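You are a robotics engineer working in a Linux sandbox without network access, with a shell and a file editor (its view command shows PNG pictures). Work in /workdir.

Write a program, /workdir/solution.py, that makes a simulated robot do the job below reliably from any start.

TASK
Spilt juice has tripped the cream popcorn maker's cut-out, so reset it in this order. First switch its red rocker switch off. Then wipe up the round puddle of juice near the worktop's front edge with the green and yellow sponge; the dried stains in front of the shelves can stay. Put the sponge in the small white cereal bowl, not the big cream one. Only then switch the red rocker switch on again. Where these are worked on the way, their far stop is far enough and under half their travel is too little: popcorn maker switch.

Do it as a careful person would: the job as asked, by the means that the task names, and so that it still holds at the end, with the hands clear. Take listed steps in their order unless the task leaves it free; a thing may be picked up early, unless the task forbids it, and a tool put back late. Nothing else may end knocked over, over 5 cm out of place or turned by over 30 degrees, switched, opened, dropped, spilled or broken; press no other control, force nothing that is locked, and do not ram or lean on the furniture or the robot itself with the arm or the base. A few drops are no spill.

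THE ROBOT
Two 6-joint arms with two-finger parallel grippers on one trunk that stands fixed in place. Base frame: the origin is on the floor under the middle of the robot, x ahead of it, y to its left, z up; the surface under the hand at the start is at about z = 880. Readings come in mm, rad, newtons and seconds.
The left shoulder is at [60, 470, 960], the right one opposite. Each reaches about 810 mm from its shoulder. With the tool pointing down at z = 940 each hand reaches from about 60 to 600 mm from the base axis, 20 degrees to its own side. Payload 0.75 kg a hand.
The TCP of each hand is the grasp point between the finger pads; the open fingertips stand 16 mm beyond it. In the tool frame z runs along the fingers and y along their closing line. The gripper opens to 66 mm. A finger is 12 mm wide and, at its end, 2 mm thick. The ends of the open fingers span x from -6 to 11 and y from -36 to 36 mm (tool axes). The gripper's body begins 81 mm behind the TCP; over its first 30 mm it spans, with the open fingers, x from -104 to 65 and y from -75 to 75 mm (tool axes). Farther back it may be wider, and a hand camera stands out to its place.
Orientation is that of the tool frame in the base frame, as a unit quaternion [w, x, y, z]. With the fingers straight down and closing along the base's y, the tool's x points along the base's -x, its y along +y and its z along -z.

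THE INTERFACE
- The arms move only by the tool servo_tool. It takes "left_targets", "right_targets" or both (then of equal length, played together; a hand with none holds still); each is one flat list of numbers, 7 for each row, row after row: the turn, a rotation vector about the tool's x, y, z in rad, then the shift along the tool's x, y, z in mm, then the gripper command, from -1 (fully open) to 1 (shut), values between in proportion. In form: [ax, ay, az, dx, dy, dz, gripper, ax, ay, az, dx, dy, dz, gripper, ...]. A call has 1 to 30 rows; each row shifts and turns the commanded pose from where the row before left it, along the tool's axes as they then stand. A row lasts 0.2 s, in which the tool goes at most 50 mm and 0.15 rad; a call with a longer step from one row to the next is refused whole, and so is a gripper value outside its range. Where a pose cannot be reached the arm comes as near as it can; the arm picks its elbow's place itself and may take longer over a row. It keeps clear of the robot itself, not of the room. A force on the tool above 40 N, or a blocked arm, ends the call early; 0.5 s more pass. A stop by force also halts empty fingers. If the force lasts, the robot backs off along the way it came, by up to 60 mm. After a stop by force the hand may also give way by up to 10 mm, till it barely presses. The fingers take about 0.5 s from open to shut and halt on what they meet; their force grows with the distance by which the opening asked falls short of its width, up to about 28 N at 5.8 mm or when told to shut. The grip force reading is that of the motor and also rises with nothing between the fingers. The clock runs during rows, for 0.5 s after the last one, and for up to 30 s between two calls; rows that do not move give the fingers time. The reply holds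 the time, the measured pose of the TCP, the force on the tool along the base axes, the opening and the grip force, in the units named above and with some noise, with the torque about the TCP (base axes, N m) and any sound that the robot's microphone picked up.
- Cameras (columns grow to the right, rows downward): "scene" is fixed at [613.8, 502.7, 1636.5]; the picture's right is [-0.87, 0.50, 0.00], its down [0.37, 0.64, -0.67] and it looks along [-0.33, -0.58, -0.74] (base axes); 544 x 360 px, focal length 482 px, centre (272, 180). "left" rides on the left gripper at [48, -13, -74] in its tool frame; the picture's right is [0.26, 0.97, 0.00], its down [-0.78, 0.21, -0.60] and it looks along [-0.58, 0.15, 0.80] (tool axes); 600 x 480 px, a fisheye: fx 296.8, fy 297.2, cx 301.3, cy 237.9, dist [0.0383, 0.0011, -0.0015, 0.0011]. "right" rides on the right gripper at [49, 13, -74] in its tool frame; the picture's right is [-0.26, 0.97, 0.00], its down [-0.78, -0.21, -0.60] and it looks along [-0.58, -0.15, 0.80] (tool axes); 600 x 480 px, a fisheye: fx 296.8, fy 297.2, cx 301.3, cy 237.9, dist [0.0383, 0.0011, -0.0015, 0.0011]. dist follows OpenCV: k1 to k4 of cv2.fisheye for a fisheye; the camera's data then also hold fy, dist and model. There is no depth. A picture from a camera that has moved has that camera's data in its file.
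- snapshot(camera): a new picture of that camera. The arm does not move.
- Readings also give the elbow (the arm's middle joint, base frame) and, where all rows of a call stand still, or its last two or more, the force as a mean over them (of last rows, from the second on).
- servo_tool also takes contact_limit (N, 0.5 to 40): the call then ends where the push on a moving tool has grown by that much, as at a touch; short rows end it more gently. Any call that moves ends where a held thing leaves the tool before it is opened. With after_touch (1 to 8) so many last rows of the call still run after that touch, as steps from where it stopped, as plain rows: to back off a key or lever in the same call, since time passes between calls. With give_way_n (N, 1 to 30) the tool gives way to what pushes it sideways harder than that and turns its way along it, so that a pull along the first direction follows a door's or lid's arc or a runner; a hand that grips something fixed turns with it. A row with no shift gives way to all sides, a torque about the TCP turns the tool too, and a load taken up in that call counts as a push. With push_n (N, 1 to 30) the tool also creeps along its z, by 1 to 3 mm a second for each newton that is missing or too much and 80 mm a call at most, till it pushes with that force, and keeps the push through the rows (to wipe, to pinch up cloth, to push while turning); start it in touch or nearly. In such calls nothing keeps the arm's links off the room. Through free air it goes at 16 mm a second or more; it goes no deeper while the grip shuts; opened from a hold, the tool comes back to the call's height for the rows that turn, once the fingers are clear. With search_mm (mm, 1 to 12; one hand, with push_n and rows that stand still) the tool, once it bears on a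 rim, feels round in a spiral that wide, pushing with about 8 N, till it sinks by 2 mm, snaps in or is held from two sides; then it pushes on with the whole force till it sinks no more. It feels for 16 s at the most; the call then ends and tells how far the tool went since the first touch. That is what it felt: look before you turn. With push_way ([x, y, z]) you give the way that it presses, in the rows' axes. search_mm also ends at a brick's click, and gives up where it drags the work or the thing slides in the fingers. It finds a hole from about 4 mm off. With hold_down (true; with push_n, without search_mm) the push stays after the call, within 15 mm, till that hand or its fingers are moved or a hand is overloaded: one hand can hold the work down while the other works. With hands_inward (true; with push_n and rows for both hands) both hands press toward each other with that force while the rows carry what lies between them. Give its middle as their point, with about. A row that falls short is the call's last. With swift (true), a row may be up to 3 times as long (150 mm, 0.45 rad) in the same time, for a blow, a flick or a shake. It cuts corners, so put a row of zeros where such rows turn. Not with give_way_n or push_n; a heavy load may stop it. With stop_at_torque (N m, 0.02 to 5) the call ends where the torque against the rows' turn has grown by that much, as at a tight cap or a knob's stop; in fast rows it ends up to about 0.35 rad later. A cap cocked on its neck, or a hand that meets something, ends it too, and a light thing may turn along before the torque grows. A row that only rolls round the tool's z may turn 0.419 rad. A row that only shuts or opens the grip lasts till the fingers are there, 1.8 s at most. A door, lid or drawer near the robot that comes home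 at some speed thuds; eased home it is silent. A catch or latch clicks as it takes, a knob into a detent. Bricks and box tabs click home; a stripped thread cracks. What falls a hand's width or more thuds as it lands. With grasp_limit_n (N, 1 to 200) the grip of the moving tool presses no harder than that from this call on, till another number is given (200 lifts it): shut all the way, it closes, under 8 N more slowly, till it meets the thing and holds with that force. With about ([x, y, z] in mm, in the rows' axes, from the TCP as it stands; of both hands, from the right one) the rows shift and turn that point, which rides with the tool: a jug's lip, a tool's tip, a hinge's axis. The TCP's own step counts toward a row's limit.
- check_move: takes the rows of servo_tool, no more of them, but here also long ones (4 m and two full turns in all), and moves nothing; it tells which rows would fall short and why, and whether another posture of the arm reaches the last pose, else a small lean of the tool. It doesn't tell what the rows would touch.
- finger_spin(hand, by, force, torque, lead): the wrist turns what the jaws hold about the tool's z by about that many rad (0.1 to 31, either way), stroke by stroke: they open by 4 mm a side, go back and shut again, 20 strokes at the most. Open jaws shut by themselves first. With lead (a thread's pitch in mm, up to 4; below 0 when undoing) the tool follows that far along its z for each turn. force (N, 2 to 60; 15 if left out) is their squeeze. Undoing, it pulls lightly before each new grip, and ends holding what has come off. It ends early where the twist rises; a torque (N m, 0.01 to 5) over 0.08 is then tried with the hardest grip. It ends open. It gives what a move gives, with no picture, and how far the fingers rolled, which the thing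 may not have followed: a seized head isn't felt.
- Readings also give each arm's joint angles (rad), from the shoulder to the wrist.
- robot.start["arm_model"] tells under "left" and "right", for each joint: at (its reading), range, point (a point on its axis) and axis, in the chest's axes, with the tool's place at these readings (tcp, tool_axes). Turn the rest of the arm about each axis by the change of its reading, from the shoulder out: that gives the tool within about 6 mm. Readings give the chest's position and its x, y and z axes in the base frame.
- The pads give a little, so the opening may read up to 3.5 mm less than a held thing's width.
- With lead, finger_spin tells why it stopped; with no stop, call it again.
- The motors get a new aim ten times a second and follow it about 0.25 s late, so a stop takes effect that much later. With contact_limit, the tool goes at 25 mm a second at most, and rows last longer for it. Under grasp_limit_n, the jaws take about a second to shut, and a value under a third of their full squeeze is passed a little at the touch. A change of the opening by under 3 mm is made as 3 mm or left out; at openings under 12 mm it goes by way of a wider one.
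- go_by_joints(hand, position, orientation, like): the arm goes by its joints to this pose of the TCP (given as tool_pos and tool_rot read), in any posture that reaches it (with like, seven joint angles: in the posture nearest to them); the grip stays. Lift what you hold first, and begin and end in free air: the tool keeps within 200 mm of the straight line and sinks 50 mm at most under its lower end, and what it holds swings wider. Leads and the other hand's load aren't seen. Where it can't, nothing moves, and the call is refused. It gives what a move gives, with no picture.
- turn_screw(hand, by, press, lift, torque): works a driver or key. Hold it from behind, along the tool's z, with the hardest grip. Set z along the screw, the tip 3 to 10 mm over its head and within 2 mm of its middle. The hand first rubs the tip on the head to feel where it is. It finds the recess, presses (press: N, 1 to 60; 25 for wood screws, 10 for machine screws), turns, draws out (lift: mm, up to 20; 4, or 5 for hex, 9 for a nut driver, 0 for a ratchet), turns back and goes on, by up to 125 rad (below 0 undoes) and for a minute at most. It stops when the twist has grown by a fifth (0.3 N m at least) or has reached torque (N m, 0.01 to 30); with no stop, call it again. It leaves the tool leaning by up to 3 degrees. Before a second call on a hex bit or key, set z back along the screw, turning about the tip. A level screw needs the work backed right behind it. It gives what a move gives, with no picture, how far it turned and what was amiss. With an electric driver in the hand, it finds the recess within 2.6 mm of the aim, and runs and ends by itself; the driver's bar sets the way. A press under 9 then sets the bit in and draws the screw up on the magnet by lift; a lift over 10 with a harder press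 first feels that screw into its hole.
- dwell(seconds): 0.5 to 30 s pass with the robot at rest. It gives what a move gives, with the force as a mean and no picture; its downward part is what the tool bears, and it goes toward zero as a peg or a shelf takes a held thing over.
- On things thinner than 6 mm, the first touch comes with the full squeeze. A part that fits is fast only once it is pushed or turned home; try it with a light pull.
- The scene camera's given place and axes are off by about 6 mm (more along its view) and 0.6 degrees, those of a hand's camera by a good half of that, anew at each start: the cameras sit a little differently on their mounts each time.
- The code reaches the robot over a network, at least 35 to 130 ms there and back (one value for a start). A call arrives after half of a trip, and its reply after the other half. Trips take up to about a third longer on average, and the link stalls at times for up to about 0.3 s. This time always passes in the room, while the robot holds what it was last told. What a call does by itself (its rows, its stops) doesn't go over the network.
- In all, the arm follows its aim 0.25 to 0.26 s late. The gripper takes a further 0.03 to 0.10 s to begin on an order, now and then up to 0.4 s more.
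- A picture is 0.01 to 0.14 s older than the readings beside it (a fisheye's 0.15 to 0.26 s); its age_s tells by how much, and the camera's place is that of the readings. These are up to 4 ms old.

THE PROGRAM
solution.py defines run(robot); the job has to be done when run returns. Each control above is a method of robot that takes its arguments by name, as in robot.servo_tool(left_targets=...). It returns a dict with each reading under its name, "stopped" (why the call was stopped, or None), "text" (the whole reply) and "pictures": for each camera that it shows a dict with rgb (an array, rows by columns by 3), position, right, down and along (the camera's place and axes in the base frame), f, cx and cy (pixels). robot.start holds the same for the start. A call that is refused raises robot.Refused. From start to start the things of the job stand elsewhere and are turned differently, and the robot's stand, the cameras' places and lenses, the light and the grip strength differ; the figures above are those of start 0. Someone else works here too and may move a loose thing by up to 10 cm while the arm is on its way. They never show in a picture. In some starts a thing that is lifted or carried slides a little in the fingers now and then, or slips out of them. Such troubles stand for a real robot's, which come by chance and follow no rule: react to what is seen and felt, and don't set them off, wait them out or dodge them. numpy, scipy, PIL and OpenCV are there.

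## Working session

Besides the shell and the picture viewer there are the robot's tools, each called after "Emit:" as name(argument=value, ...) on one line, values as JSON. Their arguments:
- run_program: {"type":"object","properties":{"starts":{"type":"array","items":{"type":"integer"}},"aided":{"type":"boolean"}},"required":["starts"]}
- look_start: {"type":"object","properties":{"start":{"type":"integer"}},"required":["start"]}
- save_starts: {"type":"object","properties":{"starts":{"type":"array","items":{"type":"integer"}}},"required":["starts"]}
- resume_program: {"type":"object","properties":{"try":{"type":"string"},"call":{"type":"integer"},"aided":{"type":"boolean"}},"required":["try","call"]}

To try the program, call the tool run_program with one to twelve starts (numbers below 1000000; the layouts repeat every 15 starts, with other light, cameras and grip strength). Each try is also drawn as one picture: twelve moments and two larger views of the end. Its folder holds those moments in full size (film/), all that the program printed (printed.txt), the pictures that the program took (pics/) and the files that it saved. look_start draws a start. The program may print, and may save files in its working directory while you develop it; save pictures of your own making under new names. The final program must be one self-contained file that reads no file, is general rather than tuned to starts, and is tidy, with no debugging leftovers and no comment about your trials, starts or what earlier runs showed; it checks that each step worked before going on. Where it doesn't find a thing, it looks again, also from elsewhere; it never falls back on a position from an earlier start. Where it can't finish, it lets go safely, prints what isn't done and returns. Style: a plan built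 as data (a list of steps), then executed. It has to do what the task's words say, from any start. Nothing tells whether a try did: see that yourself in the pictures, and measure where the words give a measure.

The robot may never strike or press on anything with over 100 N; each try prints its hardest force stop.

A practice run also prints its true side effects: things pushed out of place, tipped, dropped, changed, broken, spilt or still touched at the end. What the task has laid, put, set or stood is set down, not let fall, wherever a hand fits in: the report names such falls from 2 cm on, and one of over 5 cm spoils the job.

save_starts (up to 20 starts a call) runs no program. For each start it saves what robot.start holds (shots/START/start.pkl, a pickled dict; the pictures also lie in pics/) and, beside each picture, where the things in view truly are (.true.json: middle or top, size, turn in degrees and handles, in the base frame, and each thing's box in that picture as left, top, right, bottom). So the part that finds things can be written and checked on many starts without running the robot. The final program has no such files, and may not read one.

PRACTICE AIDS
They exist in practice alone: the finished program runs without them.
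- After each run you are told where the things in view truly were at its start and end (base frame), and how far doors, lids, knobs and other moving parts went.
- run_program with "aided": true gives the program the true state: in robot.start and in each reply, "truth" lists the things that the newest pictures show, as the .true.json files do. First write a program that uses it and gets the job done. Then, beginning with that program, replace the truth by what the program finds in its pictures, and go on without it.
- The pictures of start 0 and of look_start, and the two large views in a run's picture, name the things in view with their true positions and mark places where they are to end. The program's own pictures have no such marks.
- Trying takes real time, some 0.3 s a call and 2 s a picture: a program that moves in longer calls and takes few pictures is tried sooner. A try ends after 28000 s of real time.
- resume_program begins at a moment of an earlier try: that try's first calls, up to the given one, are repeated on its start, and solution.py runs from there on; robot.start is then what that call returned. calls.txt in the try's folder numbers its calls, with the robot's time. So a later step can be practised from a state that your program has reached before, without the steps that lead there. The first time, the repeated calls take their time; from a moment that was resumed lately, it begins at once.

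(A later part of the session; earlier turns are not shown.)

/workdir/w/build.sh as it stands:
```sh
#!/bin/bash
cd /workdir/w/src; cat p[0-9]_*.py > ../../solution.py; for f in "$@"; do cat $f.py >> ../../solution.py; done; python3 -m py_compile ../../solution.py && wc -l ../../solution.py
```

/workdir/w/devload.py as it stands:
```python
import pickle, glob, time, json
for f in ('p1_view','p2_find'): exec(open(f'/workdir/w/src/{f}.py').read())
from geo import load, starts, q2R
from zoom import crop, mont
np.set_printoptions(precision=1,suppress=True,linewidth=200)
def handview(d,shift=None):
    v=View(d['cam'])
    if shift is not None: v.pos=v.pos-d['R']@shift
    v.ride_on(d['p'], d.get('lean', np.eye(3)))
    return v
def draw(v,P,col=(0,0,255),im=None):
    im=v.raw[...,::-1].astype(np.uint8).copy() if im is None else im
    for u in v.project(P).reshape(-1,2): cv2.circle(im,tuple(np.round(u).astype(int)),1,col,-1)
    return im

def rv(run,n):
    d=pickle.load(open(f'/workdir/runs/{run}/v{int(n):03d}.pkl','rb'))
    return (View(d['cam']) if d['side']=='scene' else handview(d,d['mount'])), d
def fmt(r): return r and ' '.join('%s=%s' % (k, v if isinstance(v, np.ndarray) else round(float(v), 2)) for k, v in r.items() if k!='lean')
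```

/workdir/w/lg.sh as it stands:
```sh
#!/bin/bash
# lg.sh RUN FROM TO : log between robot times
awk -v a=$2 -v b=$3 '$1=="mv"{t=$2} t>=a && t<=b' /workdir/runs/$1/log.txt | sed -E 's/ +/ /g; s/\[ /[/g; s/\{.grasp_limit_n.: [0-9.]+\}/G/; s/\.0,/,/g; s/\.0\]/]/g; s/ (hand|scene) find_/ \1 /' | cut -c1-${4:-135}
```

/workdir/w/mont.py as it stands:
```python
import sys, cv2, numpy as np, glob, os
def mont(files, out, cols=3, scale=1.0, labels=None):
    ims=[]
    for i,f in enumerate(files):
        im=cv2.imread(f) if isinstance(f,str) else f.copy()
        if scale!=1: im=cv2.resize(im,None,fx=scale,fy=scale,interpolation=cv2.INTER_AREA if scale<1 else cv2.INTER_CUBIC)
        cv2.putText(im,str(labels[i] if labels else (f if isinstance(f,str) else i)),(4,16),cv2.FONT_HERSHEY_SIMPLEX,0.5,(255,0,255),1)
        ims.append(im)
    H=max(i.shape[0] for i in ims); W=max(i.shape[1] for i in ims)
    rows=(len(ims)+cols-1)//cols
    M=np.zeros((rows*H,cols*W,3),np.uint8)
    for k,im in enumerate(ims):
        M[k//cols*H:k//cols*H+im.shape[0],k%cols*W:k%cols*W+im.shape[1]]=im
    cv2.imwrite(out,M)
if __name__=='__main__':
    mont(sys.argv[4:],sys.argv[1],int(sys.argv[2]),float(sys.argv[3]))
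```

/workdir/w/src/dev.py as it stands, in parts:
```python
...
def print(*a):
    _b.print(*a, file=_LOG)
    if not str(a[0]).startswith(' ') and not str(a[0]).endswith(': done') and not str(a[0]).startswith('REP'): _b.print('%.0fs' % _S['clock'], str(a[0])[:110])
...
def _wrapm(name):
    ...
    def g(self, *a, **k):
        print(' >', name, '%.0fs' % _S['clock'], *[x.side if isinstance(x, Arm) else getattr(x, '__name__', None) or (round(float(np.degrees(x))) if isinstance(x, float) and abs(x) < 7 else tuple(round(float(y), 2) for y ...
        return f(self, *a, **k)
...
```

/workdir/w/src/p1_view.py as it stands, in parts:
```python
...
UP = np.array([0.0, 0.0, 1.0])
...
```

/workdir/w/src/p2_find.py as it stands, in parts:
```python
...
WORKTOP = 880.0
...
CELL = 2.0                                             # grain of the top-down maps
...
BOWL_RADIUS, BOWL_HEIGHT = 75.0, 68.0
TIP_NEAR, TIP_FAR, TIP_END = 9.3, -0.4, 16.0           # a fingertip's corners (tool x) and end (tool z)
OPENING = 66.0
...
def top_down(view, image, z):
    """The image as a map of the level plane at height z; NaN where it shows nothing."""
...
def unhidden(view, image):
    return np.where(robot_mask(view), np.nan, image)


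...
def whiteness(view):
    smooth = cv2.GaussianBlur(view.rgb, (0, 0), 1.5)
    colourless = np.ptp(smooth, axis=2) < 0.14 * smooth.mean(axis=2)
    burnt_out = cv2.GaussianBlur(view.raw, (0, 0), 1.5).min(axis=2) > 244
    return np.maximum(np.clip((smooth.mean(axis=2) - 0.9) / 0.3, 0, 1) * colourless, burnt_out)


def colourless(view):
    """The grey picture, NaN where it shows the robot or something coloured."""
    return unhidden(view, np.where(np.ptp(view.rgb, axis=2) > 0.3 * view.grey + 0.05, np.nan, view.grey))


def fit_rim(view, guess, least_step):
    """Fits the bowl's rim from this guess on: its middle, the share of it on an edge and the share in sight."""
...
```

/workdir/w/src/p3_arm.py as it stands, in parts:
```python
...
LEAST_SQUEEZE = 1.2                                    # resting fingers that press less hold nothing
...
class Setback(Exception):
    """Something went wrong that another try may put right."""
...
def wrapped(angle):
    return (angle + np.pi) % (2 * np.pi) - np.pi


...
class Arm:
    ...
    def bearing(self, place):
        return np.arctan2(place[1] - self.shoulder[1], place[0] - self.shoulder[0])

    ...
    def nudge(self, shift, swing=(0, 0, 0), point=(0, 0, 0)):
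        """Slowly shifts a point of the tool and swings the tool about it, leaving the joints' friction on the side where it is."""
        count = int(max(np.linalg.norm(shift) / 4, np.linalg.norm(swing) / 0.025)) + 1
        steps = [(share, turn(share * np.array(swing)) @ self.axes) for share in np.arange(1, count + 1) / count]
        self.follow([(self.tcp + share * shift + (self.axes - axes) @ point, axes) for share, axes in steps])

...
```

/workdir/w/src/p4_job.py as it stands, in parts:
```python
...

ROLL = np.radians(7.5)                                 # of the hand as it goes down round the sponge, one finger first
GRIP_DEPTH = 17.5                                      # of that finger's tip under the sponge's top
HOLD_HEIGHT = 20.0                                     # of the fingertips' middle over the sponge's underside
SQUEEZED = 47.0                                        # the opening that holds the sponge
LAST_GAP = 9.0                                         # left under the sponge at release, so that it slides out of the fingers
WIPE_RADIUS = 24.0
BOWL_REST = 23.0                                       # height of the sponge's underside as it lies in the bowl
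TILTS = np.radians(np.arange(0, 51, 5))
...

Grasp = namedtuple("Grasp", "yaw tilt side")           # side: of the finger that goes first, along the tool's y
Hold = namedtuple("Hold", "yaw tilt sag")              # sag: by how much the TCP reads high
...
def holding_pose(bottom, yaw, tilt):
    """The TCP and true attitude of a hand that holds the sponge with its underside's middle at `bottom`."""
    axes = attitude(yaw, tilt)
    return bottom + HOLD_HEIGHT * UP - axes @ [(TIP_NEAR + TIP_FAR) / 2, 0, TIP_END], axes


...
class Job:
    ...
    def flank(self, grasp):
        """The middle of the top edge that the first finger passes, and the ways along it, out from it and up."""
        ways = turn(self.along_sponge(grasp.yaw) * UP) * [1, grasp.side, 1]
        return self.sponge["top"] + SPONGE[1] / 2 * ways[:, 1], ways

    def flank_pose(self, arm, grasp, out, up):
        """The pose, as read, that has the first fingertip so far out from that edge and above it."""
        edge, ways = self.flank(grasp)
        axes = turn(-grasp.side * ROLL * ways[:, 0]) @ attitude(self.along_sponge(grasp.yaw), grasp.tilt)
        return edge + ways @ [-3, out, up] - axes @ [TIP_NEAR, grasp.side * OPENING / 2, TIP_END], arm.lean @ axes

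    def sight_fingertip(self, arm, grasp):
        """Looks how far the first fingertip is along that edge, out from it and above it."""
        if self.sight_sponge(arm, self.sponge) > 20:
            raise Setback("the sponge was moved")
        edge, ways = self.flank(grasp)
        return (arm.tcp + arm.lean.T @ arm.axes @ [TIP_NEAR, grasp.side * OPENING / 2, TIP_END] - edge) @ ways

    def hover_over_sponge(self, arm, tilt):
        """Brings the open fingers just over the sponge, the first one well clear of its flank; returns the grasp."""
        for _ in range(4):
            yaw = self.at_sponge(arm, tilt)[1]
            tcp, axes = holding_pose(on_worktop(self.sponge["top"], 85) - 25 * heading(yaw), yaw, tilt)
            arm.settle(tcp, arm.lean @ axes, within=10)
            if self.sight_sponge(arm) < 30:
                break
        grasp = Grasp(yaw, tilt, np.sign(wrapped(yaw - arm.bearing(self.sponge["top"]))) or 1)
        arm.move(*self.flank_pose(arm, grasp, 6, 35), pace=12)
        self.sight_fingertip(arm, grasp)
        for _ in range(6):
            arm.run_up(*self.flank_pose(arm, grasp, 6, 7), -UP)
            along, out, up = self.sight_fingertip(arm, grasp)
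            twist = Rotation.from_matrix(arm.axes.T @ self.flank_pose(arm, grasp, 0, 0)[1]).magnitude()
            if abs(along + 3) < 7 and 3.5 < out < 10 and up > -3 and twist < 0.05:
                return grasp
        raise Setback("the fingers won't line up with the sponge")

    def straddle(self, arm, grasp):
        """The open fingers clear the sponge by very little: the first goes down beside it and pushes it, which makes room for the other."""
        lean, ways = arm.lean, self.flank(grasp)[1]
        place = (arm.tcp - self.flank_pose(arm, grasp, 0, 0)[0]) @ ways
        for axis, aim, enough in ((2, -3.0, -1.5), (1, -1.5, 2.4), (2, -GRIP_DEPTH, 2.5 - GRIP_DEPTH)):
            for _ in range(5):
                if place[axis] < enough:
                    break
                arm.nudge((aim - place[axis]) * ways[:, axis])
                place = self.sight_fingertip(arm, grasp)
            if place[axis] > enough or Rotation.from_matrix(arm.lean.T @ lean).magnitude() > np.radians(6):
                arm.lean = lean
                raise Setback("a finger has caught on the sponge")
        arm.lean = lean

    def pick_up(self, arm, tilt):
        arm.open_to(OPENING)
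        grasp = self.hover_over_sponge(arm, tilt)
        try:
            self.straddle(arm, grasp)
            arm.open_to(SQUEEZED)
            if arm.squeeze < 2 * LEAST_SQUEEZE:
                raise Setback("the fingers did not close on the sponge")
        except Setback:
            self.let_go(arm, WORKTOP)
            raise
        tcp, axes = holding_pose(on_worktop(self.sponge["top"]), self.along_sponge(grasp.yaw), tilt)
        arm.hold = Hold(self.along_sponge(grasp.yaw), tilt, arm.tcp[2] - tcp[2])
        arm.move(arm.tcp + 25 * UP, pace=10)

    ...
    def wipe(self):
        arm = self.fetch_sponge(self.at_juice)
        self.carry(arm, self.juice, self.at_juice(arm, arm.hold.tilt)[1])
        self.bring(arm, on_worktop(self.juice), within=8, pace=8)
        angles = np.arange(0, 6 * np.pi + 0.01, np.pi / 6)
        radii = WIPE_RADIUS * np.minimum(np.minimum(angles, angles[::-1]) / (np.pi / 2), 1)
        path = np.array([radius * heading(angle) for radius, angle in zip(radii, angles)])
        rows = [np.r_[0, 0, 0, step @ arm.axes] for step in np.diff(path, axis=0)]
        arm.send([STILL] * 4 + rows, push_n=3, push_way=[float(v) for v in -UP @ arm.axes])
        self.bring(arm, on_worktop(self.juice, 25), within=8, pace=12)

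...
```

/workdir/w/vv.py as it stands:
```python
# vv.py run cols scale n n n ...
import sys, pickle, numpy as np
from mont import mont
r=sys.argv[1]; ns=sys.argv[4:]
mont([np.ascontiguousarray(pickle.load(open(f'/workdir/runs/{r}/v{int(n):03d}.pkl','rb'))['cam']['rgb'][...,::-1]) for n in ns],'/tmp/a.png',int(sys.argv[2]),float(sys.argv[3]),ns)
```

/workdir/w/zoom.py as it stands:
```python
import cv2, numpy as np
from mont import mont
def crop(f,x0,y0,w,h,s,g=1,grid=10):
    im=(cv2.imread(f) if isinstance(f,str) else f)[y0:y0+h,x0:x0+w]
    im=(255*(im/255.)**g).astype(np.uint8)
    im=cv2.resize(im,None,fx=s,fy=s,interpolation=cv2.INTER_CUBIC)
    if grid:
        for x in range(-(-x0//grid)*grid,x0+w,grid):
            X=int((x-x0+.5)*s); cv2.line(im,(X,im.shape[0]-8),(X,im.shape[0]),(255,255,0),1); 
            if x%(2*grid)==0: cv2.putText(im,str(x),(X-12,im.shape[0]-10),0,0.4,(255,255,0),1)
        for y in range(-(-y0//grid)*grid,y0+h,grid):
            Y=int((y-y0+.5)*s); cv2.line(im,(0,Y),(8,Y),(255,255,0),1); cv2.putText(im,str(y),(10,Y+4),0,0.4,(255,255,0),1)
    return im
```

```bash
cd /workdir/w; python3 - <<'EOF'
p='src/p4_job.py'; s=open(p).read()
def rep(a,b):
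    global s
    assert s.count(a)==1,(a,s.count(a))
    s=s.replace(a,b)
rep('''ROLL = np.radians(7.5)                                 # of the hand as it goes down round the sponge, one finger first
GRIP_DEPTH = 17.5                                      # of that finger's tip under the sponge's top
HOLD_HEIGHT = 20.0                                     # of the fingertips' middle over the sponge's underside
SQUEEZED = 47.0 ''','''ROLL = np.radians(11)                                  # of the hand as it goes down round the sponge, one finger first
PUSH_DEPTH, GRIP_DEPTH = 7.0, 16.0                     # of that finger's tip under the sponge's top
HOLD_HEIGHT = 18.0                                     # of the fingertips' middle over the sponge's underside
SQUEEZED = 45.0 ''')
rep('''WIPE_RADIUS = 24.0
''','''SPRING = 10.0                                          # pressed farther than this, the sponge slides up between the fingers
WIPE_RADIUS = 24.0
''')
a=s.index('    def straddle'); b=s.index('    def pick_up')
s=s[:a]+'''    def sink(self, arm, grasp, place, depth):
        """Lowers the first fingertip from `place` to this depth; returns its new place."""
        for _ in range(5):
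            if place[2] < 2 - depth:
                return place
            arm.nudge(-(depth + place[2]) * UP)
            place = self.sight_fingertip(arm, grasp)
        raise Setback("a finger has caught on the sponge")

    def straddle(self, arm, grasp):
        """The open fingers barely span the sponge: the first goes down beside it and pushes it, then the other swings down."""
        lean, (along, out, _) = arm.lean, self.flank(grasp)[1].T
        try:
            place = self.sink(arm, grasp, self.sight_fingertip(arm, grasp), PUSH_DEPTH)
            before = self.sponge["top"]
            for _ in range(4):
                arm.nudge(-(3 + place[1]) * out)
                place = self.sight_fingertip(arm, grasp)
                if (before - self.sponge["top"]) @ out > 1.5 and place[1] < 4:
                    break
            arm.nudge(-(GRIP_DEPTH + place[2]) * UP, 0.8 * ROLL * grasp.side * along, grasp.fingertip)
            self.sink(arm, grasp, self.sight_fingertip(arm, grasp), GRIP_DEPTH)
            if Rotation.from_matrix(arm.lean.T @ lean).magnitude() > np.radians(4):
                raise Setback("a finger has tipped the sponge")
        finally:
            arm.lean = lean

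'''+s[b:]
rep('''Grasp = namedtuple("Grasp", "yaw tilt side")           # side: of the finger that goes first, along the tool's y''',
'''Grasp = namedtuple("Grasp", "yaw tilt side fingertip")  # the finger that goes first: its side of the tool, its tip's corner''')
rep('''axes @ [TIP_NEAR, grasp.side * OPENING / 2, TIP_END], arm.lean @ axes''','''axes @ grasp.fingertip, arm.lean @ axes''')
rep('''arm.axes @ [TIP_NEAR, grasp.side * OPENING / 2, TIP_END] - edge''','''arm.axes @ grasp.fingertip - edge''')
rep('''        grasp = Grasp(yaw, tilt, np.sign(wrapped(yaw - arm.bearing(self.sponge["top"]))) or 1)
''','''        side = np.sign(wrapped(yaw - arm.bearing(self.sponge["top"]))) or 1
        grasp = Grasp(yaw, tilt, side, np.array([TIP_NEAR, side * OPENING / 2, TIP_END]))
''')
rep('''            if arm.squeeze < 2 * LEAST_SQUEEZE:''','''            if arm.squeeze < 1.7 * LEAST_SQUEEZE:''')
rep('''push_n=3, push_way=[float(v) for v in -UP @ arm.axes])
''','''push_n=1, push_way=[float(v) for v in -UP @ arm.axes])
        pressed = arm.tcp[2] - holding_pose(self.juice, arm.hold.yaw, arm.hold.tilt)[0][2]
        arm.hold = arm.hold._replace(sag=min(arm.hold.sag, pressed + SPRING))
''')
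open(p,'w').write(s)
p='src/dev.py'; s=open(p).read()
rep("tuple(round(float(y), 2) for y in x)","tuple(round(float(y), 2) for y in x[:3])")
open(p,'w').write(s)
EOF
./build.sh dev
```

```text
1177 ../../solution.py
```

Emit:
run_program(starts=[14,16,17,18,19,20,21,22,23,24], aided=true)

```text
start 14: the program ran to its end; ended at 240 s after 161 calls; force stops 0; side effects: none; picture: runs/023_start14/film.png
truly, at the start (base frame, mm): popcorn maker switch middle [572.0, -160.0, 932.0], turned to 12.0 degrees (shut -12.0, open 12.0); sponge middle [274.0, -213.0, 896.0]; cereal bowl middle [468.0, 124.0, 914.0], turned -110.0 degrees; dispenser knob middle [418.0, -456.0, 1031.0], turned to -0.0 degrees (shut 0.0, open 360.0); dispenser lid middle [470.0, -470.0, 1259.0], turned -105.0 degrees; cereal dispenser middle [480.0, -473.0, 1060.0], turned -105.0 degrees; jar lid middle [550.0, 270.0, 972.0], turned -80.0 degrees; popcorn maker hood middle [650.0, -119.0, 1117.0], turned -180.0 degrees; popping corn jar middle [550.0, 270.0, 927.0], turned -80.0 degrees; popcorn maker middle [648.0, -160.0, 971.0], turned -180.0 degrees
truly, at the end (base frame, mm): popcorn maker switch middle [575.0, -161.0, 932.0], turned to 12.0 degrees (shut -12.0, open 12.0); sponge middle [467.0, 125.0, 921.0]; cereal bowl middle [468.0, 124.0, 914.0], turned -110.0 degrees; dispenser knob middle [418.0, -456.0, 1031.0], turned to -0.0 degrees (shut 0.0, open 360.0); jar lid middle [550.0, 270.0, 972.0], turned -80.0 degrees; cereal dispenser middle [480.0, -473.0, 1060.0], turned -105.0 degrees; popping corn jar middle [550.0, 270.0, 927.0], turned -80.0 degrees; popcorn maker hood middle [653.0, -119.0, 1117.0], turned -180.0 degrees; popcorn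 maker middle [651.0, -160.0, 971.0], turned -180.0 degrees
truly, parts that move: popcorn maker switch turns from -12 (shut) to 12 (open) degrees: 12 at the start, -12 to 12 on the way, 12 at the end; dispenser knob turns from 0 (shut) to 360 (open) degrees: -0 at the start, -0 to -0 on the way, -0 at the end; dial turns from 0 (shut) to 355 (open) degrees: 0 at the start, 0 to 0 on the way, 0 at the end

start 16: the program ran to its end; ended at 272 s after 187 calls; force stops 0; side effects: none; picture: runs/023_start16/film.png
truly, at the start (base frame, mm): popcorn maker switch middle [622.0, -110.0, 932.0], turned to 12.0 degrees (shut -12.0, open 12.0); sponge middle [430.0, -160.0, 896.0]; cereal bowl middle [381.0, 197.0, 914.0], turned -132.0 degrees; dispenser knob middle [468.0, -406.0, 1031.0], turned to -0.0 degrees (shut 0.0, open 360.0); dispenser lid middle [520.0, -420.0, 1259.0], turned -105.0 degrees; cereal dispenser middle [530.0, -423.0, 1060.0], turned -105.0 degrees; popcorn maker hood middle [700.0, -69.0, 1117.0], turned 180.0 degrees; jar lid middle [600.0, 320.0, 972.0], turned -80.0 degrees; popcorn maker middle [698.0, -110.0, 971.0], turned 180.0 degrees; popping corn jar middle [600.0, 320.0, 927.0], turned -80.0 degrees
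truly, at the end (base frame, mm): popcorn maker switch middle [625.0, -106.0, 932.0], turned to 12.0 degrees (shut -12.0, open 12.0); sponge middle [382.0, 196.0, 921.0]; cereal bowl middle [381.0, 197.0, 914.0], turned -132.0 degrees; dispenser knob middle [468.0, -406.0, 1031.0], turned to -0.0 degrees (shut 0.0, open 360.0); cereal dispenser middle [530.0, -423.0, 1060.0], turned -105.0 degrees; jar lid middle [600.0, 320.0, 972.0], turned -80.0 degrees; popping corn jar middle [600.0, 320.0, 927.0], turned -80.0 degrees
truly, parts that move: popcorn maker switch turns from -12 (shut) to 12 (open) degrees: 12 at the start, -12 to 12 on the way, 12 at the end; dispenser knob turns from 0 (shut) to 360 (open) degrees: -0 at the start, -0 to -0 on the way, -0 at the end; top right pantry counter drawer slides from 0 (shut) to 705 (open) mm: 0 at the start, 0 to 0 on the way, 0 at the end; dial turns from 0 (shut) to 355 (open) degrees: 0 at the start, 0 to 0 on the way, 0 at the end

start 17: the program ran to its end; ended at 207 s after 139 calls; force stops 0; side effects: none; picture: runs/023_start17/film.png
truly, at the start (base frame, mm): popcorn maker switch middle [572.0, -10.0, 932.0], turned to 12.0 degrees (shut -12.0, open 12.0); sponge middle [273.0, -66.0, 896.0]; cereal bowl middle [538.0, 230.0, 914.0], turned -141.0 degrees; dispenser knob middle [418.0, -306.0, 1031.0], turned to -0.0 degrees (shut 0.0, open 360.0); cereal dispenser middle [480.0, -323.0, 1060.0], turned -105.0 degrees; popcorn maker hood middle [650.0, 31.0, 1117.0], turned -180.0 degrees; popcorn maker middle [648.0, -10.0, 971.0], turned -180.0 degrees; jar lid middle [550.0, 420.0, 972.0], turned -80.0 degrees
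truly, at the end (base frame, mm): popcorn maker switch middle [573.0, -7.0, 932.0], turned to 12.0 degrees (shut -12.0, open 12.0); sponge middle [538.0, 231.0, 921.0]; cereal bowl middle [538.0, 230.0, 914.0], turned -141.0 degrees; dispenser knob middle [418.0, -306.0, 1031.0], turned to -0.0 degrees (shut 0.0, open 360.0); dispenser lid middle [470.0, -320.0, 1259.0], turned -105.0 degrees; cereal dispenser middle [480.0, -323.0, 1060.0], turned -105.0 degrees; jar lid middle [550.0, 420.0, 972.0], turned -80.0 degrees; popping corn jar middle [550.0, 420.0, 927.0], turned -80.0 degrees; popcorn maker hood middle [652.0, 32.0, 1117.0], turned 179.0 degrees
truly, parts that move: popcorn maker switch turns from -12 (shut) to 12 (open) degrees: 12 at the start, -12 to 12 on the way, 12 at the end; dispenser knob turns from 0 (shut) to 360 (open) degrees: -0 at the start, -0 to -0 on the way, -0 at the end; dial turns from 0 (shut) to 355 (open) degrees: 0 at the start, 0 to 0 on the way, 0 at the end

start 18: the program ran to its end; ended at 224 s after 155 calls; force stops 0; side effects: none; picture: runs/023_start18/film.png
truly, at the start (base frame, mm): popcorn maker switch middle [572.0, -110.0, 932.0], turned to 12.0 degrees (shut -12.0, open 12.0); sponge middle [429.0, -172.0, 896.0]; cereal bowl middle [452.0, 140.0, 914.0], turned 17.0 degrees; dispenser knob middle [418.0, -406.0, 1031.0], turned to -0.0 degrees (shut 0.0, open 360.0); dispenser lid middle [470.0, -420.0, 1259.0], turned -105.0 degrees; cereal dispenser middle [480.0, -423.0, 1060.0], turned -105.0 degrees; popcorn maker hood middle [650.0, -69.0, 1117.0], turned -180.0 degrees; jar lid middle [550.0, 320.0, 972.0], turned -80.0 degrees; popcorn maker middle [648.0, -110.0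, 971.0], turned -180.0 degrees; popping corn jar middle [550.0, 320.0, 927.0], turned -80.0 degrees
truly, at the end (base frame, mm): popcorn maker switch middle [574.0, -111.0, 932.0], turned to 12.0 degrees (shut -12.0, open 12.0); sponge middle [453.0, 142.0, 921.0]; cereal bowl middle [452.0, 140.0, 914.0], turned 17.0 degrees; dispenser knob middle [418.0, -406.0, 1031.0], turned to -0.0 degrees (shut 0.0, open 360.0); dispenser lid middle [470.0, -420.0, 1259.0], turned -105.0 degrees; cereal dispenser middle [480.0, -423.0, 1060.0], turned -105.0 degrees; jar lid middle [550.0, 320.0, 972.0], turned -80.0 degrees; popping corn jar middle [550.0, 320.0, 927.0], turned -80.0 degrees; popcorn maker hood middle [652.0, -69.0, 1117.0], turned -180.0 degrees; popcorn maker middle [650.0, -110.0, 971.0], turned -180.0 degrees
truly, parts that move: popcorn maker switch turns from -12 (shut) to 12 (open) degrees: 12 at the start, -12 to 12 on the way, 12 at the end; dispenser knob turns from 0 (shut) to 360 (open) degrees: -0 at the start, -0 to -0 on the way, -0 at the end; dial turns from 0 (shut) to 355 (open) degrees: 0 at the start, 0 to 0 on the way, 0 at the end

start 19: the program ran to its end; ended at 248 s after 173 calls; force stops 0; side effects: none; picture: runs/023_start19/film.png
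truly, at the start (base frame, mm): popcorn maker switch middle [622.0, -110.0, 932.0], turned to 12.0 degrees (shut -12.0, open 12.0); sponge middle [324.0, -216.0, 896.0]; cereal bowl middle [544.0, 149.0, 914.0], turned -164.0 degrees; dispenser knob middle [468.0, -406.0, 1031.0], turned to -0.0 degrees (shut 0.0, open 360.0); dispenser lid middle [520.0, -420.0, 1259.0], turned -105.0 degrees; cereal dispenser middle [530.0, -423.0, 1060.0], turned -105.0 degrees; popcorn maker hood middle [700.0, -69.0, 1117.0], turned -180.0 degrees; jar lid middle [600.0, 320.0, 972.0], turned -80.0 degrees
truly, at the end (base frame, mm): popcorn maker switch middle [623.0, -110.0, 932.0], turned to 12.0 degrees (shut -12.0, open 12.0); sponge middle [543.0, 150.0, 921.0]; cereal bowl middle [544.0, 149.0, 914.0], turned -164.0 degrees; dispenser knob middle [468.0, -406.0, 1031.0], turned to -0.0 degrees (shut 0.0, open 360.0); dispenser lid middle [520.0, -420.0, 1259.0], turned -105.0 degrees; cereal dispenser middle [530.0, -423.0, 1060.0], turned -105.0 degrees; jar lid middle [600.0, 320.0, 972.0], turned -80.0 degrees; popping corn jar middle [600.0, 320.0, 927.0], turned -80.0 degrees; popcorn maker hood middle [701.0, -69.0, 1117.0], turned -180.0 degrees
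truly, parts that move: popcorn maker switch turns from -12 (shut) to 12 (open) degrees: 12 at the start, -12 to 12 on the way, 12 at the end; dispenser knob turns from 0 (shut) to 360 (open) degrees: -0 at the start, -0 to -0 on the way, -0 at the end; top right pantry counter drawer slides from 0 (shut) to 705 (open) mm: 0 at the start, 0 to 0 on the way, 0 at the end; right pantry counter cupboard door turns from 0 (shut) to 94 (open) degrees: 0 at the start, 0 to 0 on the way, 0 at the end; dial turns from 0 (shut) to 355 (open) degrees: 0 at the start, 0 to 0 on the way, 0 at the end

start 20: the program ran to its end; ended at 232 s after 162 calls; force stops 0; side effects: none; picture: runs/023_start20/film.png
truly, at the start (base frame, mm): popcorn maker switch middle [572.0, -160.0, 932.0], turned to 12.0 degrees (shut -12.0, open 12.0); sponge middle [412.0, -287.0, 896.0]; cereal bowl middle [467.0, 109.0, 914.0], turned -21.0 degrees; dispenser knob middle [418.0, -456.0, 1031.0], turned to -0.0 degrees (shut 0.0, open 360.0); dispenser lid middle [470.0, -470.0, 1259.0], turned -105.0 degrees; cereal dispenser middle [480.0, -473.0, 1060.0], turned -105.0 degrees; jar lid middle [550.0, 270.0, 972.0], turned -80.0 degrees; popcorn maker hood middle [650.0, -119.0, 1117.0], turned -180.0 degrees; popping corn jar middle [550.0, 270.0, 927.0], turned -80.0 degrees; popcorn maker middle [648.0, -160.0, 971.0], turned -180.0 degrees
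truly, at the end (base frame, mm): popcorn maker switch middle [574.0, -161.0, 932.0], turned to 12.0 degrees (shut -12.0, open 12.0); sponge middle [471.0, 110.0, 921.0]; cereal bowl middle [467.0, 109.0, 914.0], turned -21.0 degrees; dispenser knob middle [418.0, -456.0, 1031.0], turned to -0.0 degrees (shut 0.0, open 360.0); jar lid middle [550.0, 270.0, 972.0], turned -80.0 degrees; dispenser lid middle [470.0, -470.0, 1259.0], turned -105.0 degrees; popping corn jar middle [550.0, 270.0, 927.0], turned -80.0 degrees; cereal dispenser middle [480.0, -473.0, 1060.0], turned -105.0 degrees; popcorn maker hood middle [652.0, -120.0, 1117.0], turned -179.0 degrees; popcorn maker middle [650.0, -160.0, 971.0], turned -179.0 degrees
truly, parts that move: popcorn maker switch turns from -12 (shut) to 12 (open) degrees: 12 at the start, -12 to 12 on the way, 12 at the end; dispenser knob turns from 0 (shut) to 360 (open) degrees: -0 at the start, -0 to -0 on the way, -0 at the end; dial turns from 0 (shut) to 355 (open) degrees: 0 at the start, 0 to 0 on the way, 0 at the end

start 21: the program ran to its end; ended at 636 s after 423 calls; force stops 0; side effects: none; picture: runs/023_start21/film.png
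truly, at the start (base frame, mm): popcorn maker switch middle [622.0, -160.0, 932.0], turned to 12.0 degrees (shut -12.0, open 12.0); sponge middle [504.0, -210.0, 896.0]; cereal bowl middle [382.0, 69.0, 914.0], turned 1.0 degrees; dispenser knob middle [468.0, -456.0, 1031.0], turned to -0.0 degrees (shut 0.0, open 360.0); cereal dispenser middle [530.0, -473.0, 1060.0], turned -105.0 degrees; jar lid middle [600.0, 270.0, 972.0], turned -80.0 degrees; popcorn maker hood middle [700.0, -119.0, 1117.0], turned -180.0 degrees; popping corn jar middle [600.0, 270.0, 927.0], turned -80.0 degrees
truly, at the end (base frame, mm): popcorn maker switch middle [622.0, -160.0, 931.0], turned to -12.0 degrees (shut -12.0, open 12.0); sponge middle [479.0, -199.0, 896.0]; cereal bowl middle [382.0, 69.0, 914.0], turned 1.0 degrees; dispenser knob middle [468.0, -456.0, 1031.0], turned to -0.0 degrees (shut 0.0, open 360.0); jar lid middle [600.0, 270.0, 972.0], turned -80.0 degrees; cereal dispenser middle [530.0, -473.0, 1060.0], turned -105.0 degrees; popping corn jar middle [600.0, 270.0, 927.0], turned -80.0 degrees; popcorn maker hood middle [700.0, -119.0, 1117.0], turned -180.0 degrees; popcorn maker middle [699.0, -160.0, 971.0], turned -180.0 degrees
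truly, parts that move: popcorn maker switch turns from -12 (shut) to 12 (open) degrees: 12 at the start, -12 to 12 on the way, -12 at the end; dispenser knob turns from 0 (shut) to 360 (open) degrees: -0 at the start, -0 to -0 on the way, -0 at the end; top right pantry counter drawer slides from 0 (shut) to 705 (open) mm: 0 at the start, 0 to 0 on the way, 0 at the end; dial turns from 0 (shut) to 355 (open) degrees: 0 at the start, 0 to 0 on the way, 0 at the end
118s put the sponge in the cereal bowl: the bowl is no longer under the hand
190s put the sponge in the cereal bowl: the bowl is no longer under the hand
263s put the sponge in the cereal bowl: the bowl is no longer under the hand
336s put the sponge in the cereal bowl: the bowl is no longer under the hand
404s put the sponge in the cereal bowl: the bowl is no longer under the hand
474s put the sponge in the cereal bowl: the bowl is no longer under the hand
541s put the sponge in the cereal bowl: the bowl is no longer under the hand
608s put the sponge in the cereal bowl: the bowl is no longer under the hand
608s Not done: put the sponge in the cereal bowl; switch the popcorn maker on

start 22: the program ran to its end; ended at 241 s after 166 calls; force stops 0; side effects: none; picture: runs/023_start22/film.png
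truly, at the start (base frame, mm): popcorn maker switch middle [622.0, -60.0, 932.0], turned to 12.0 degrees (shut -12.0, open 12.0); sponge middle [351.0, -141.0, 896.0]; cereal bowl middle [596.0, 129.0, 914.0], turned -15.0 degrees; dispenser knob middle [468.0, -356.0, 1031.0], turned to -0.0 degrees (shut 0.0, open 360.0); dispenser lid middle [520.0, -370.0, 1259.0], turned -105.0 degrees; cereal dispenser middle [530.0, -373.0, 1060.0], turned -105.0 degrees
truly, at the end (base frame, mm): popcorn maker switch middle [625.0, -56.0, 932.0], turned to 11.9 degrees (shut -12.0, open 12.0); sponge middle [599.0, 130.0, 921.0]; cereal bowl middle [596.0, 129.0, 914.0], turned -15.0 degrees; dispenser knob middle [468.0, -356.0, 1031.0], turned to -0.0 degrees (shut 0.0, open 360.0); dispenser lid middle [520.0, -370.0, 1259.0], turned -105.0 degrees; cereal dispenser middle [530.0, -373.0, 1060.0], turned -105.0 degrees; jar lid middle [600.0, 370.0, 972.0], turned -80.0 degrees; popping corn jar middle [600.0, 370.0, 927.0], turned -80.0 degrees
truly, parts that move: popcorn maker switch turns from -12 (shut) to 12 (open) degrees: 12 at the start, -12 to 12 on the way, 11.9 at the end; dispenser knob turns from 0 (shut) to 360 (open) degrees: -0 at the start, -0 to -0 on the way, -0 at the end; right pantry counter cupboard door turns from 0 (shut) to 94 (open) degrees: 0 at the start, 0 to 0 on the way, 0 at the end; top right pantry counter drawer slides from 0 (shut) to 705 (open) mm: 0 at the start, 0 to 0 on the way, 0 at the end; dial turns from 0 (shut) to 355 (open) degrees: 0 at the start, 0 to 0 on the way, 0 at the end

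start 23: the program ran to its end; ended at 235 s after 161 calls; force stops 0; side effects: none; picture: runs/023_start23/film.png
truly, at the start (base frame, mm): popcorn maker switch middle [622.0, -60.0, 932.0], turned to 12.0 degrees (shut -12.0, open 12.0); sponge middle [381.0, -172.0, 896.0]; cereal bowl middle [635.0, 167.0, 914.0], turned -109.0 degrees; dispenser knob middle [468.0, -356.0, 1031.0], turned to -0.0 degrees (shut 0.0, open 360.0); dispenser lid middle [520.0, -370.0, 1259.0], turned -105.0 degrees; cereal dispenser middle [530.0, -373.0, 1060.0], turned -105.0 degrees; jar lid middle [600.0, 370.0, 972.0], turned -80.0 degrees
truly, at the end (base frame, mm): popcorn maker switch middle [625.0, -56.0, 932.0], turned to 12.0 degrees (shut -12.0, open 12.0); sponge middle [637.0, 166.0, 921.0]; cereal bowl middle [635.0, 167.0, 914.0], turned -109.0 degrees; dispenser knob middle [468.0, -356.0, 1031.0], turned to -0.0 degrees (shut 0.0, open 360.0); cereal dispenser middle [530.0, -373.0, 1060.0], turned -105.0 degrees; jar lid middle [600.0, 370.0, 972.0], turned -80.0 degrees; popping corn jar middle [600.0, 370.0, 927.0], turned -80.0 degrees
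truly, parts that move: popcorn maker switch turns from -12 (shut) to 12 (open) degrees: 12 at the start, -12 to 12 on the way, 12 at the end; dispenser knob turns from 0 (shut) to 360 (open) degrees: -0 at the start, -0 to -0 on the way, -0 at the end; right pantry counter cupboard door turns from 0 (shut) to 94 (open) degrees: 0 at the start, 0 to 0 on the way, 0 at the end; top right pantry counter drawer slides from 0 (shut) to 705 (open) mm: 0 at the start, 0 to 0 on the way, 0 at the end; dial turns from 0 (shut) to 355 (open) degrees: 0 at the start, 0 to 0 on the way, 0 at the end

start 24: the program ran to its end; ended at 290 s after 192 calls; force stops 0; side effects: none; picture: runs/023_start24/film.png
truly, at the start (base frame, mm): popcorn maker switch middle [622.0, -110.0, 932.0], turned to 12.0 degrees (shut -12.0, open 12.0); sponge middle [408.0, -222.0, 896.0]; cereal bowl middle [597.0, 91.0, 914.0], turned 20.0 degrees; dispenser knob middle [468.0, -406.0, 1031.0], turned to -0.0 degrees (shut 0.0, open 360.0); cereal dispenser middle [530.0, -423.0, 1060.0], turned -105.0 degrees; popcorn maker hood middle [700.0, -69.0, 1117.0], turned 180.0 degrees; jar lid middle [600.0, 320.0, 972.0], turned -80.0 degrees
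truly, at the end (base frame, mm): popcorn maker switch middle [625.0, -107.0, 932.0], turned to 12.0 degrees (shut -12.0, open 12.0); sponge middle [597.0, 91.0, 921.0]; cereal bowl middle [597.0, 91.0, 914.0], turned 20.0 degrees; dispenser knob middle [468.0, -406.0, 1031.0], turned to -0.0 degrees (shut 0.0, open 360.0); jar lid middle [600.0, 320.0, 972.0], turned -80.0 degrees; cereal dispenser middle [530.0, -423.0, 1060.0], turned -105.0 degrees; popping corn jar middle [600.0, 320.0, 927.0], turned -80.0 degrees; popcorn maker hood middle [704.0, -68.0, 1117.0], turned 179.0 degrees
truly, parts that move: popcorn maker switch turns from -12 (shut) to 12 (open) degrees: 12 at the start, -12 to 12 on the way, 12 at the end; dispenser knob turns from 0 (shut) to 360 (open) degrees: -0 at the start, -0 to -0 on the way, -0 at the end; top right pantry counter drawer slides from 0 (shut) to 705 (open) mm: 0 at the start, 0 to 0 on the way, 0 at the end; right pantry counter cupboard door turns from 0 (shut) to 94 (open) degrees: 0 at the start, 0 to 0 on the way, 0 at the end; dial turns from 0 (shut) to 355 (open) degrees: 0 at the start, 0 to 0 on the way, 0 at the end
```

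```bash
cd /workdir/w; ./lg.sh 023_start21 92 120 170; grep -n "find_bowl_near\|bowl_near" ../runs/023_start*/log.txt | sed -E 's/.*start([0-9]+).log.txt:[0-9]+: +/\1 /; s/ +/ /g; s/hand bowl_near//' | cut -c1-140
```

```text
 mv 94 r 9 [440.9 -58.1 925.2] F [0.9 -0.3 4.8] gap 45.6 3.1 
 mv 100 r 30 [457.4 -42.7 911.8] F [-12.4 -18.2 2. ] gap 46.2 4.8 {'push_n': 1} 
 mv 103 r 10 [443.2 -62.8 911.5] F [-10.7 -15.5 2.3] gap 46.2 4.6 {'push_n': 1} 
 mv 105 r 8 [436.5 -57.1 942.3] F [-9.7 -11.3 -0.2] gap 45.9 3.9 
 > carry 105s right [419.4 -209.6 880. ] 47
 mv 108 r 13 [418.9 -206.7 949.1] F [-5.1 -1.5 2.3] gap 45.9 3.1 
wipe up the puddle: done
 > carry 111s right [668.3 -137.2 947.5] 59
 mv 114 r 10 [421.5 -206.3 1016.2] F [-11.3 -8.9 -5.5] gap 45.9 3.4 
 mv 117 r 13 [570.7 -181.9 1021. ] F [-5. -2.3 2.1] gap 45.9 3.4 
 v027 hand bowl_near None | true [382, 69, 914] 
put the sponge in the cereal bowl: the bowl is no longer under the hand
 > clear_hands 118s
 > carry 118s right [500.6 -200.5 917.8] 339
14 v038 hand find_bowl_near rim=[470.2 126.3 947.3] share=0.5 seen=0.51 score=3.58 | true [468.0, 124.0, 914.0] 
14 v042 hand find_bowl_near rim=[465.4 123.4 944.3] share=1.0 seen=1.0 score=7.9 | true [468.0, 124.0, 914.0] 
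16 v042 hand find_bowl_near rim=[382.2 198.3 947.2] share=0.46 seen=0.54 score=3.26 | true [381.0, 197.0, 914.0] 
16 v046 hand find_bowl_near rim=[383.5 200.8 945.9] share=1.0 seen=0.99 score=6.12 | true [381.0, 197.0, 914.0] 
17 v033 hand find_bowl_near rim=[537. 232. 946.5] share=0.53 seen=0.61 score=3.33 | true [538.0, 230.0, 914.0] 
17 v034 hand find_bowl_near rim=[536.3 232.3 946.6] share=0.36 seen=0.5 score=2.78 | true [538.0, 230.0, 914.0] 
17 v038 hand find_bowl_near rim=[536.4 232.8 945.6] share=0.99 seen=1.0 score=5.52 | true [538.0, 230.0, 914.0] 
18 v037 hand find_bowl_near rim=[451.6 139.3 948.5] share=0.47 seen=0.48 score=3.5 | true [452.0, 140.0, 914.0] 
18 v038 hand find_bowl_near rim=[451.7 140. 948.2] share=0.42 seen=0.44 score=2.55 | true [452.0, 140.0, 914.0] 
18 v042 hand find_bowl_near rim=[450.7 143.4 947.3] share=0.8 seen=1.0 score=6.7 | true [452.0, 140.0, 914.0] 
19 v041 hand find_bowl_near rim=[541.5 148. 948.1] share=0.41 seen=0.52 score=2.55 | true [544.0, 149.0, 914.0] 
19 v045 hand find_bowl_near rim=[539. 147.1 946.3] share=0.78 seen=1.0 score=7.91 | true [544.0, 149.0, 914.0] 
20 v041 hand find_bowl_near rim=[468.8 111.3 948.6] share=0.42 seen=0.46 score=2.72 | true [467.0, 109.0, 914.0] 
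20 v045 hand find_bowl_near rim=[468.5 113.9 947.3] share=1.0 seen=1.0 score=5.29 | true [467.0, 109.0, 914.0] 
21 v027 hand find_bowl_near None | true [382.0, 69.0, 914.0] 
21 v042 hand find_bowl_near None | true [382.0, 69.0, 914.0] 
21 v057 hand find_bowl_near None | true [382.0, 69.0, 914.0] 
21 v072 hand find_bowl_near None | true [382.0, 69.0, 914.0] 
21 v085 hand find_bowl_near None | true [382.0, 69.0, 914.0] 
21 v099 hand find_bowl_near None | true [382.0, 69.0, 914.0] 
21 v112 hand find_bowl_near None | true [382.0, 69.0, 914.0] 
21 v125 hand find_bowl_near None | true [382.0, 69.0, 914.0] 
22 v041 hand find_bowl_near rim=[594.8 123.1 952.2] share=0.4 seen=0.44 score=2.67 | true [596.0, 129.0, 914.0] 
22 v045 hand find_bowl_near rim=[586.5 123.8 948.6] share=0.79 seen=1.0 score=8.16 | true [596.0, 129.0, 914.0] 
23 v040 hand find_bowl_near rim=[634.6 166.6 948.6] share=0.36 seen=0.5 score=2.92 | true [635.0, 167.0, 914.0] 
23 v044 hand find_bowl_near rim=[631.2 167.1 946.4] share=0.79 seen=1.0 score=8.07 | true [635.0, 167.0, 914.0] 
24 v040 hand find_bowl_near rim=[597.6 93.7 951.9] share=0.33 seen=0.46 score=2.21 | true [597.0, 91.0, 914.0] 
24 v044 hand find_bowl_near rim=[595.9 94.2 949.7] share=1.0 seen=1.0 score=6.83 | true [597.0, 91.0, 914.0] 
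```

```bash
cd /workdir/w; ./lg.sh 023_start21 0 16 170; python3 vv.py 023_start21 3 0.75 1 2 3 4 5 6
```

```text
 mv 3 r 12 [287.9 -241.7 1125.3] F [-2.1 -0.1 3.9] gap 66.1 0.0 
 mv 6 l 12 [288.1 243.7 1126.2] F [-0.2 2.1 3.9] gap 66.1 0.0 
 v001 scene rough_switch False | true [626, -160, 931] 12.0
 v002 hand fingertips [-0.5 5.8 0.9] | true 
 v002 hand rough_switch pivot=[677.3 -134.6 931. ] yaw=0.0 | true [626, -160, 931] 12.0
 v003 scene sponge top=[503.8 -231.6 911.3] yaw=158.1 green_up=1.0 lean=[0. 0.] share=1.0 | true [504, -210, 896] 912.0
 v004 scene bowl rim=[668.3 -137.2 947.5] | true [382, 69, 914] 
 v007 hand fingertips [-1.9 0.5 4.3] | true 
 v007 scene puddle None | true 
 v007 hand puddle middle=[439.4 -59.6 880. ] radius=35.45 score=2243.53 whole=1.0 | true 
 v007 hand puddle None | true 
find the switch, the puddle, the sponge and the bowl: done
 mv 16 r 17 [555.8 -133.4 1003.1] F [-10.2 -9.3 0.1] gap 66.1 0.0 
 v008 hand switch pivot=[617. -141. 934.8] yaw=7.8 lean=[-1.4 -4.5] on=1.0 | true [626, -160, 931] 12.0
```

View /tmp/a.png

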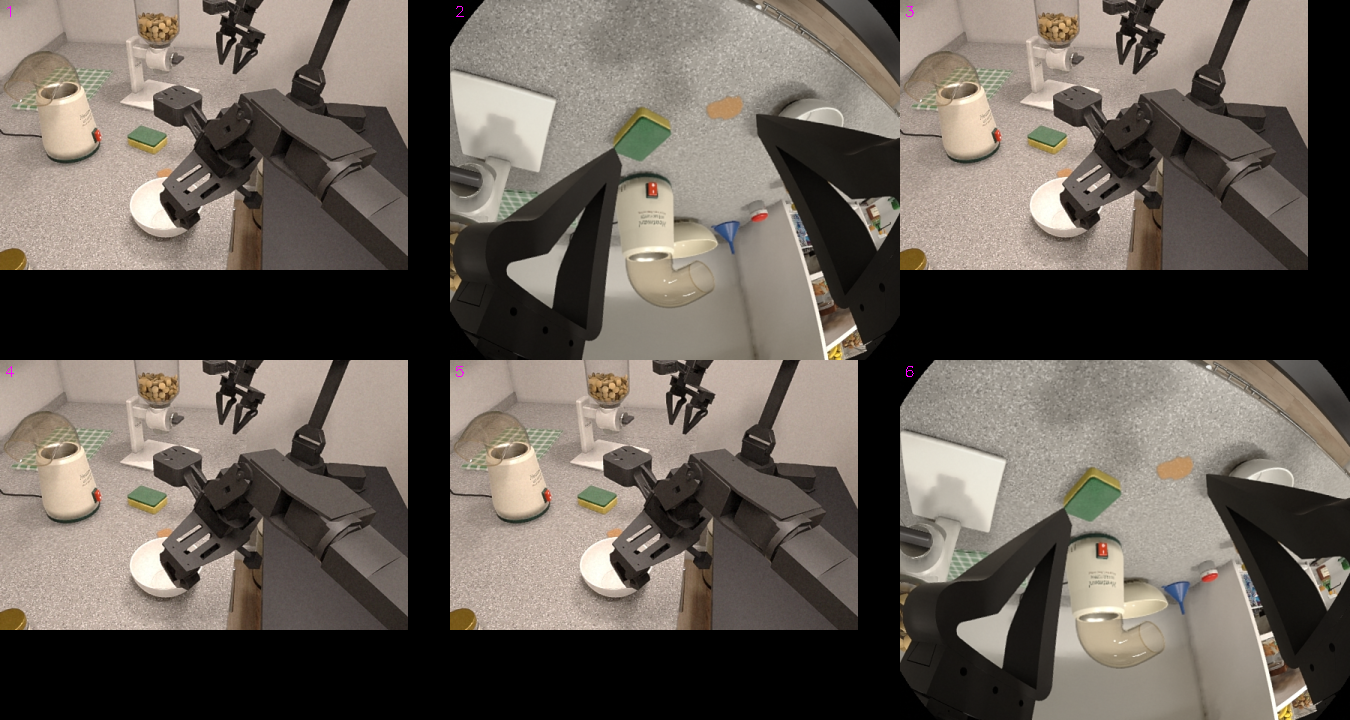

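```bash
cd /workdir/w; cat > t5.py <<'EOF'
from devload import *
import sys, os
def fb(view):
    white, points = top_down(view, unhidden(view, whiteness(view) - 0.4), WORKTOP + BOWL_HEIGHT)
    plan, _ = top_down(view, colourless(view), WORKTOP + BOWL_HEIGHT)
    slope = np.nan_to_num(np.gradient(cv2.GaussianBlur(plan, (5, 5), 1.0)))
    slope = slope / (np.linalg.norm(slope, axis=0) + 0.02)
    u, v = np.meshgrid(*[np.arange(-48, 49) * CELL] * 2, indexing="ij")
    radius = np.hypot(u, v) + 1e-6
    inner = (radius < BOWL_RADIUS - 5) / (radius < BOWL_RADIUS - 5).sum()
    ring = np.exp(-0.5 * ((radius - BOWL_RADIUS) / 3) ** 2)
    ring *= 1.5 / ring.sum()
    a = cv2.filter2D(np.nan_to_num(white), -1, inner); b = - cv2.filter2D(slope[0], -1, ring * u / radius) - cv2.filter2D(slope[1], -1, ring * v / radius)
    score = a + b
    out=[]
    for k in range(2):
        at=np.unravel_index(score.argmax(), score.shape)
        rim, share, seen = fit_rim(view, points[at], 0.04)
        out.append((rim, share, seen, a[at], b[at]))
        score[np.linalg.norm((points-points[at])[...,:2],axis=2)<100]=-9
    return out
for r in sorted(glob.glob('/workdir/runs/02[13]_start*')):
    r=os.path.basename(r); line=r[4:].replace('start','')
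    for n in (4,7):
        v,d=rv(r,n); t=rv(r,7)[1]['truth'].get('cereal bowl',{}).get('centre')
        line+=' | '+d['side'][0]
        for rim,share,seen,a,b in fb(v):
            e=np.linalg.norm(rim[:2]-t[:2])
            line+=' (%s%.0f sh%.2f/%.2f %.2f+%.2f)'%('T' if e<40 else 'F',e,share,seen,a,b)
    print(line)
EOF
python3 t5.py
```

```text
0 | s (T5 sh0.93/0.99 0.55+0.61) (F500 sh0.29/1.00 0.56+0.33) | l (T7 sh1.00/1.00 0.60+0.96) (F333 sh0.39/0.96 0.50+0.41)
10 | s (T5 sh0.81/0.91 0.33+0.65) (F222 sh0.70/1.00 0.59+0.23) | l (T9 sh1.00/1.00 0.60+0.85) (F534 sh0.41/1.00 0.54+0.23)
11 | s (T8 sh1.00/1.00 0.55+0.88) (F510 sh0.40/1.00 0.58+0.41) | l (T4 sh0.77/0.82 0.53+0.56) (F436 sh0.48/0.96 0.53+0.38)
12 | s (T14 sh0.92/0.93 0.59+0.84) (F414 sh0.66/1.00 0.49+0.34) | l (T14 sh1.00/0.84 0.59+0.73) (F323 sh0.40/1.00 0.48+0.41)
2 | s (T10 sh1.00/1.00 0.56+0.89) (F440 sh0.44/1.00 0.57+0.39) | l (T10 sh0.87/0.84 0.53+0.65) (F340 sh0.43/1.00 0.54+0.41)
3 | s (T14 sh1.00/1.00 0.55+0.64) (F468 sh0.38/1.00 0.59+0.43) | l (T8 sh1.00/1.00 0.60+0.73) (F365 sh0.40/1.00 0.56+0.43)
4 | s (T12 sh0.99/1.00 0.58+0.85) (F473 sh0.39/1.00 0.59+0.40) | l (T6 sh1.00/1.00 0.60+0.58) (F348 sh0.52/1.00 0.56+0.41)
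5 | s (T8 sh1.00/1.00 0.59+0.91) (F487 sh0.40/1.00 0.59+0.40) | l (T12 sh1.00/1.00 0.59+0.94) (F386 sh0.40/0.94 0.56+0.28)
6 | s (T11 sh0.92/0.92 0.60+0.75) (F445 sh0.41/1.00 0.60+0.39) | l (T11 sh0.81/0.82 0.46+0.61) (F420 sh0.40/1.00 0.51+0.39)
7 | s (T2 sh1.00/1.00 0.60+0.87) (F402 sh0.44/1.00 0.59+0.41) | l (F72 sh0.59/1.00 0.60+0.62) (F279 sh0.53/0.93 0.55+0.36)
8 | r (F554 sh0.41/1.00 0.59+0.49) (T24 sh0.58/0.53 0.38+0.58) | r (F558 sh0.47/1.00 0.59+0.48) (T23 sh0.58/0.53 0.38+0.58)
9 | s (T6 sh1.00/1.00 0.58+0.89) (F421 sh0.46/1.00 0.60+0.38) | l (T12 sh1.00/1.00 0.60+0.71) (F267 sh0.44/1.00 0.52+0.45)
14 | s (T2 sh1.00/1.00 0.47+0.81) (F290 sh0.49/0.84 0.60+0.18) | l (T3 sh1.00/1.00 0.60+0.91) (F447 sh0.27/0.86 0.48+0.28)
16 | s (F576 sh0.36/1.00 0.58+0.39) (T10 sh0.98/1.00 0.47+0.50) | r (F594 sh0.40/1.00 0.58+0.39) (F478 sh0.33/1.00 0.35+0.35)
17 | r (F551 sh0.42/1.00 0.60+0.42) (F282 sh0.28/1.00 0.30+0.31) | r (F555 sh0.38/1.00 0.60+0.43) (F277 sh0.51/1.00 0.35+0.27)
18 | s (T14 sh1.00/1.00 0.48+0.84) (F377 sh0.72/1.00 0.46+0.47) | l (T8 sh1.00/1.00 0.60+0.62) (F361 sh0.41/1.00 0.53+0.41)
19 | s (T6 sh0.96/0.92 0.58+0.65) (F474 sh0.43/1.00 0.59+0.36) | l (T7 sh1.00/1.00 0.60+0.61) (F345 sh0.50/1.00 0.52+0.42)
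20 | s (T8 sh1.00/1.00 0.58+0.78) (F514 sh0.36/1.00 0.60+0.34) | l (T12 sh1.00/1.00 0.60+0.87) (F362 sh0.42/1.00 0.55+0.41)
21 | s (F353 sh0.63/0.97 0.42+0.52) (F513 sh0.49/1.00 0.46+0.36) | l (T11 sh0.80/0.83 0.49+0.56) (F448 sh0.21/0.78 0.55+0.25)
22 | s (T11 sh1.00/1.00 0.60+0.88) (F441 sh0.40/1.00 0.60+0.39) | l (T26 sh0.68/1.00 0.60+0.60) (F277 sh0.42/0.93 0.54+0.38)
23 | s (T6 sh1.00/1.00 0.57+0.82) (F469 sh0.36/1.00 0.60+0.35) | l (T8 sh0.88/0.86 0.60+0.79) (F270 sh0.47/0.96 0.51+0.43)
24 | s (T3 sh1.00/1.00 0.59+0.81) (F445 sh0.37/1.00 0.59+0.36) | l (T12 sh1.00/1.00 0.60+0.76) (F270 sh0.49/1.00 0.50+0.40)
```

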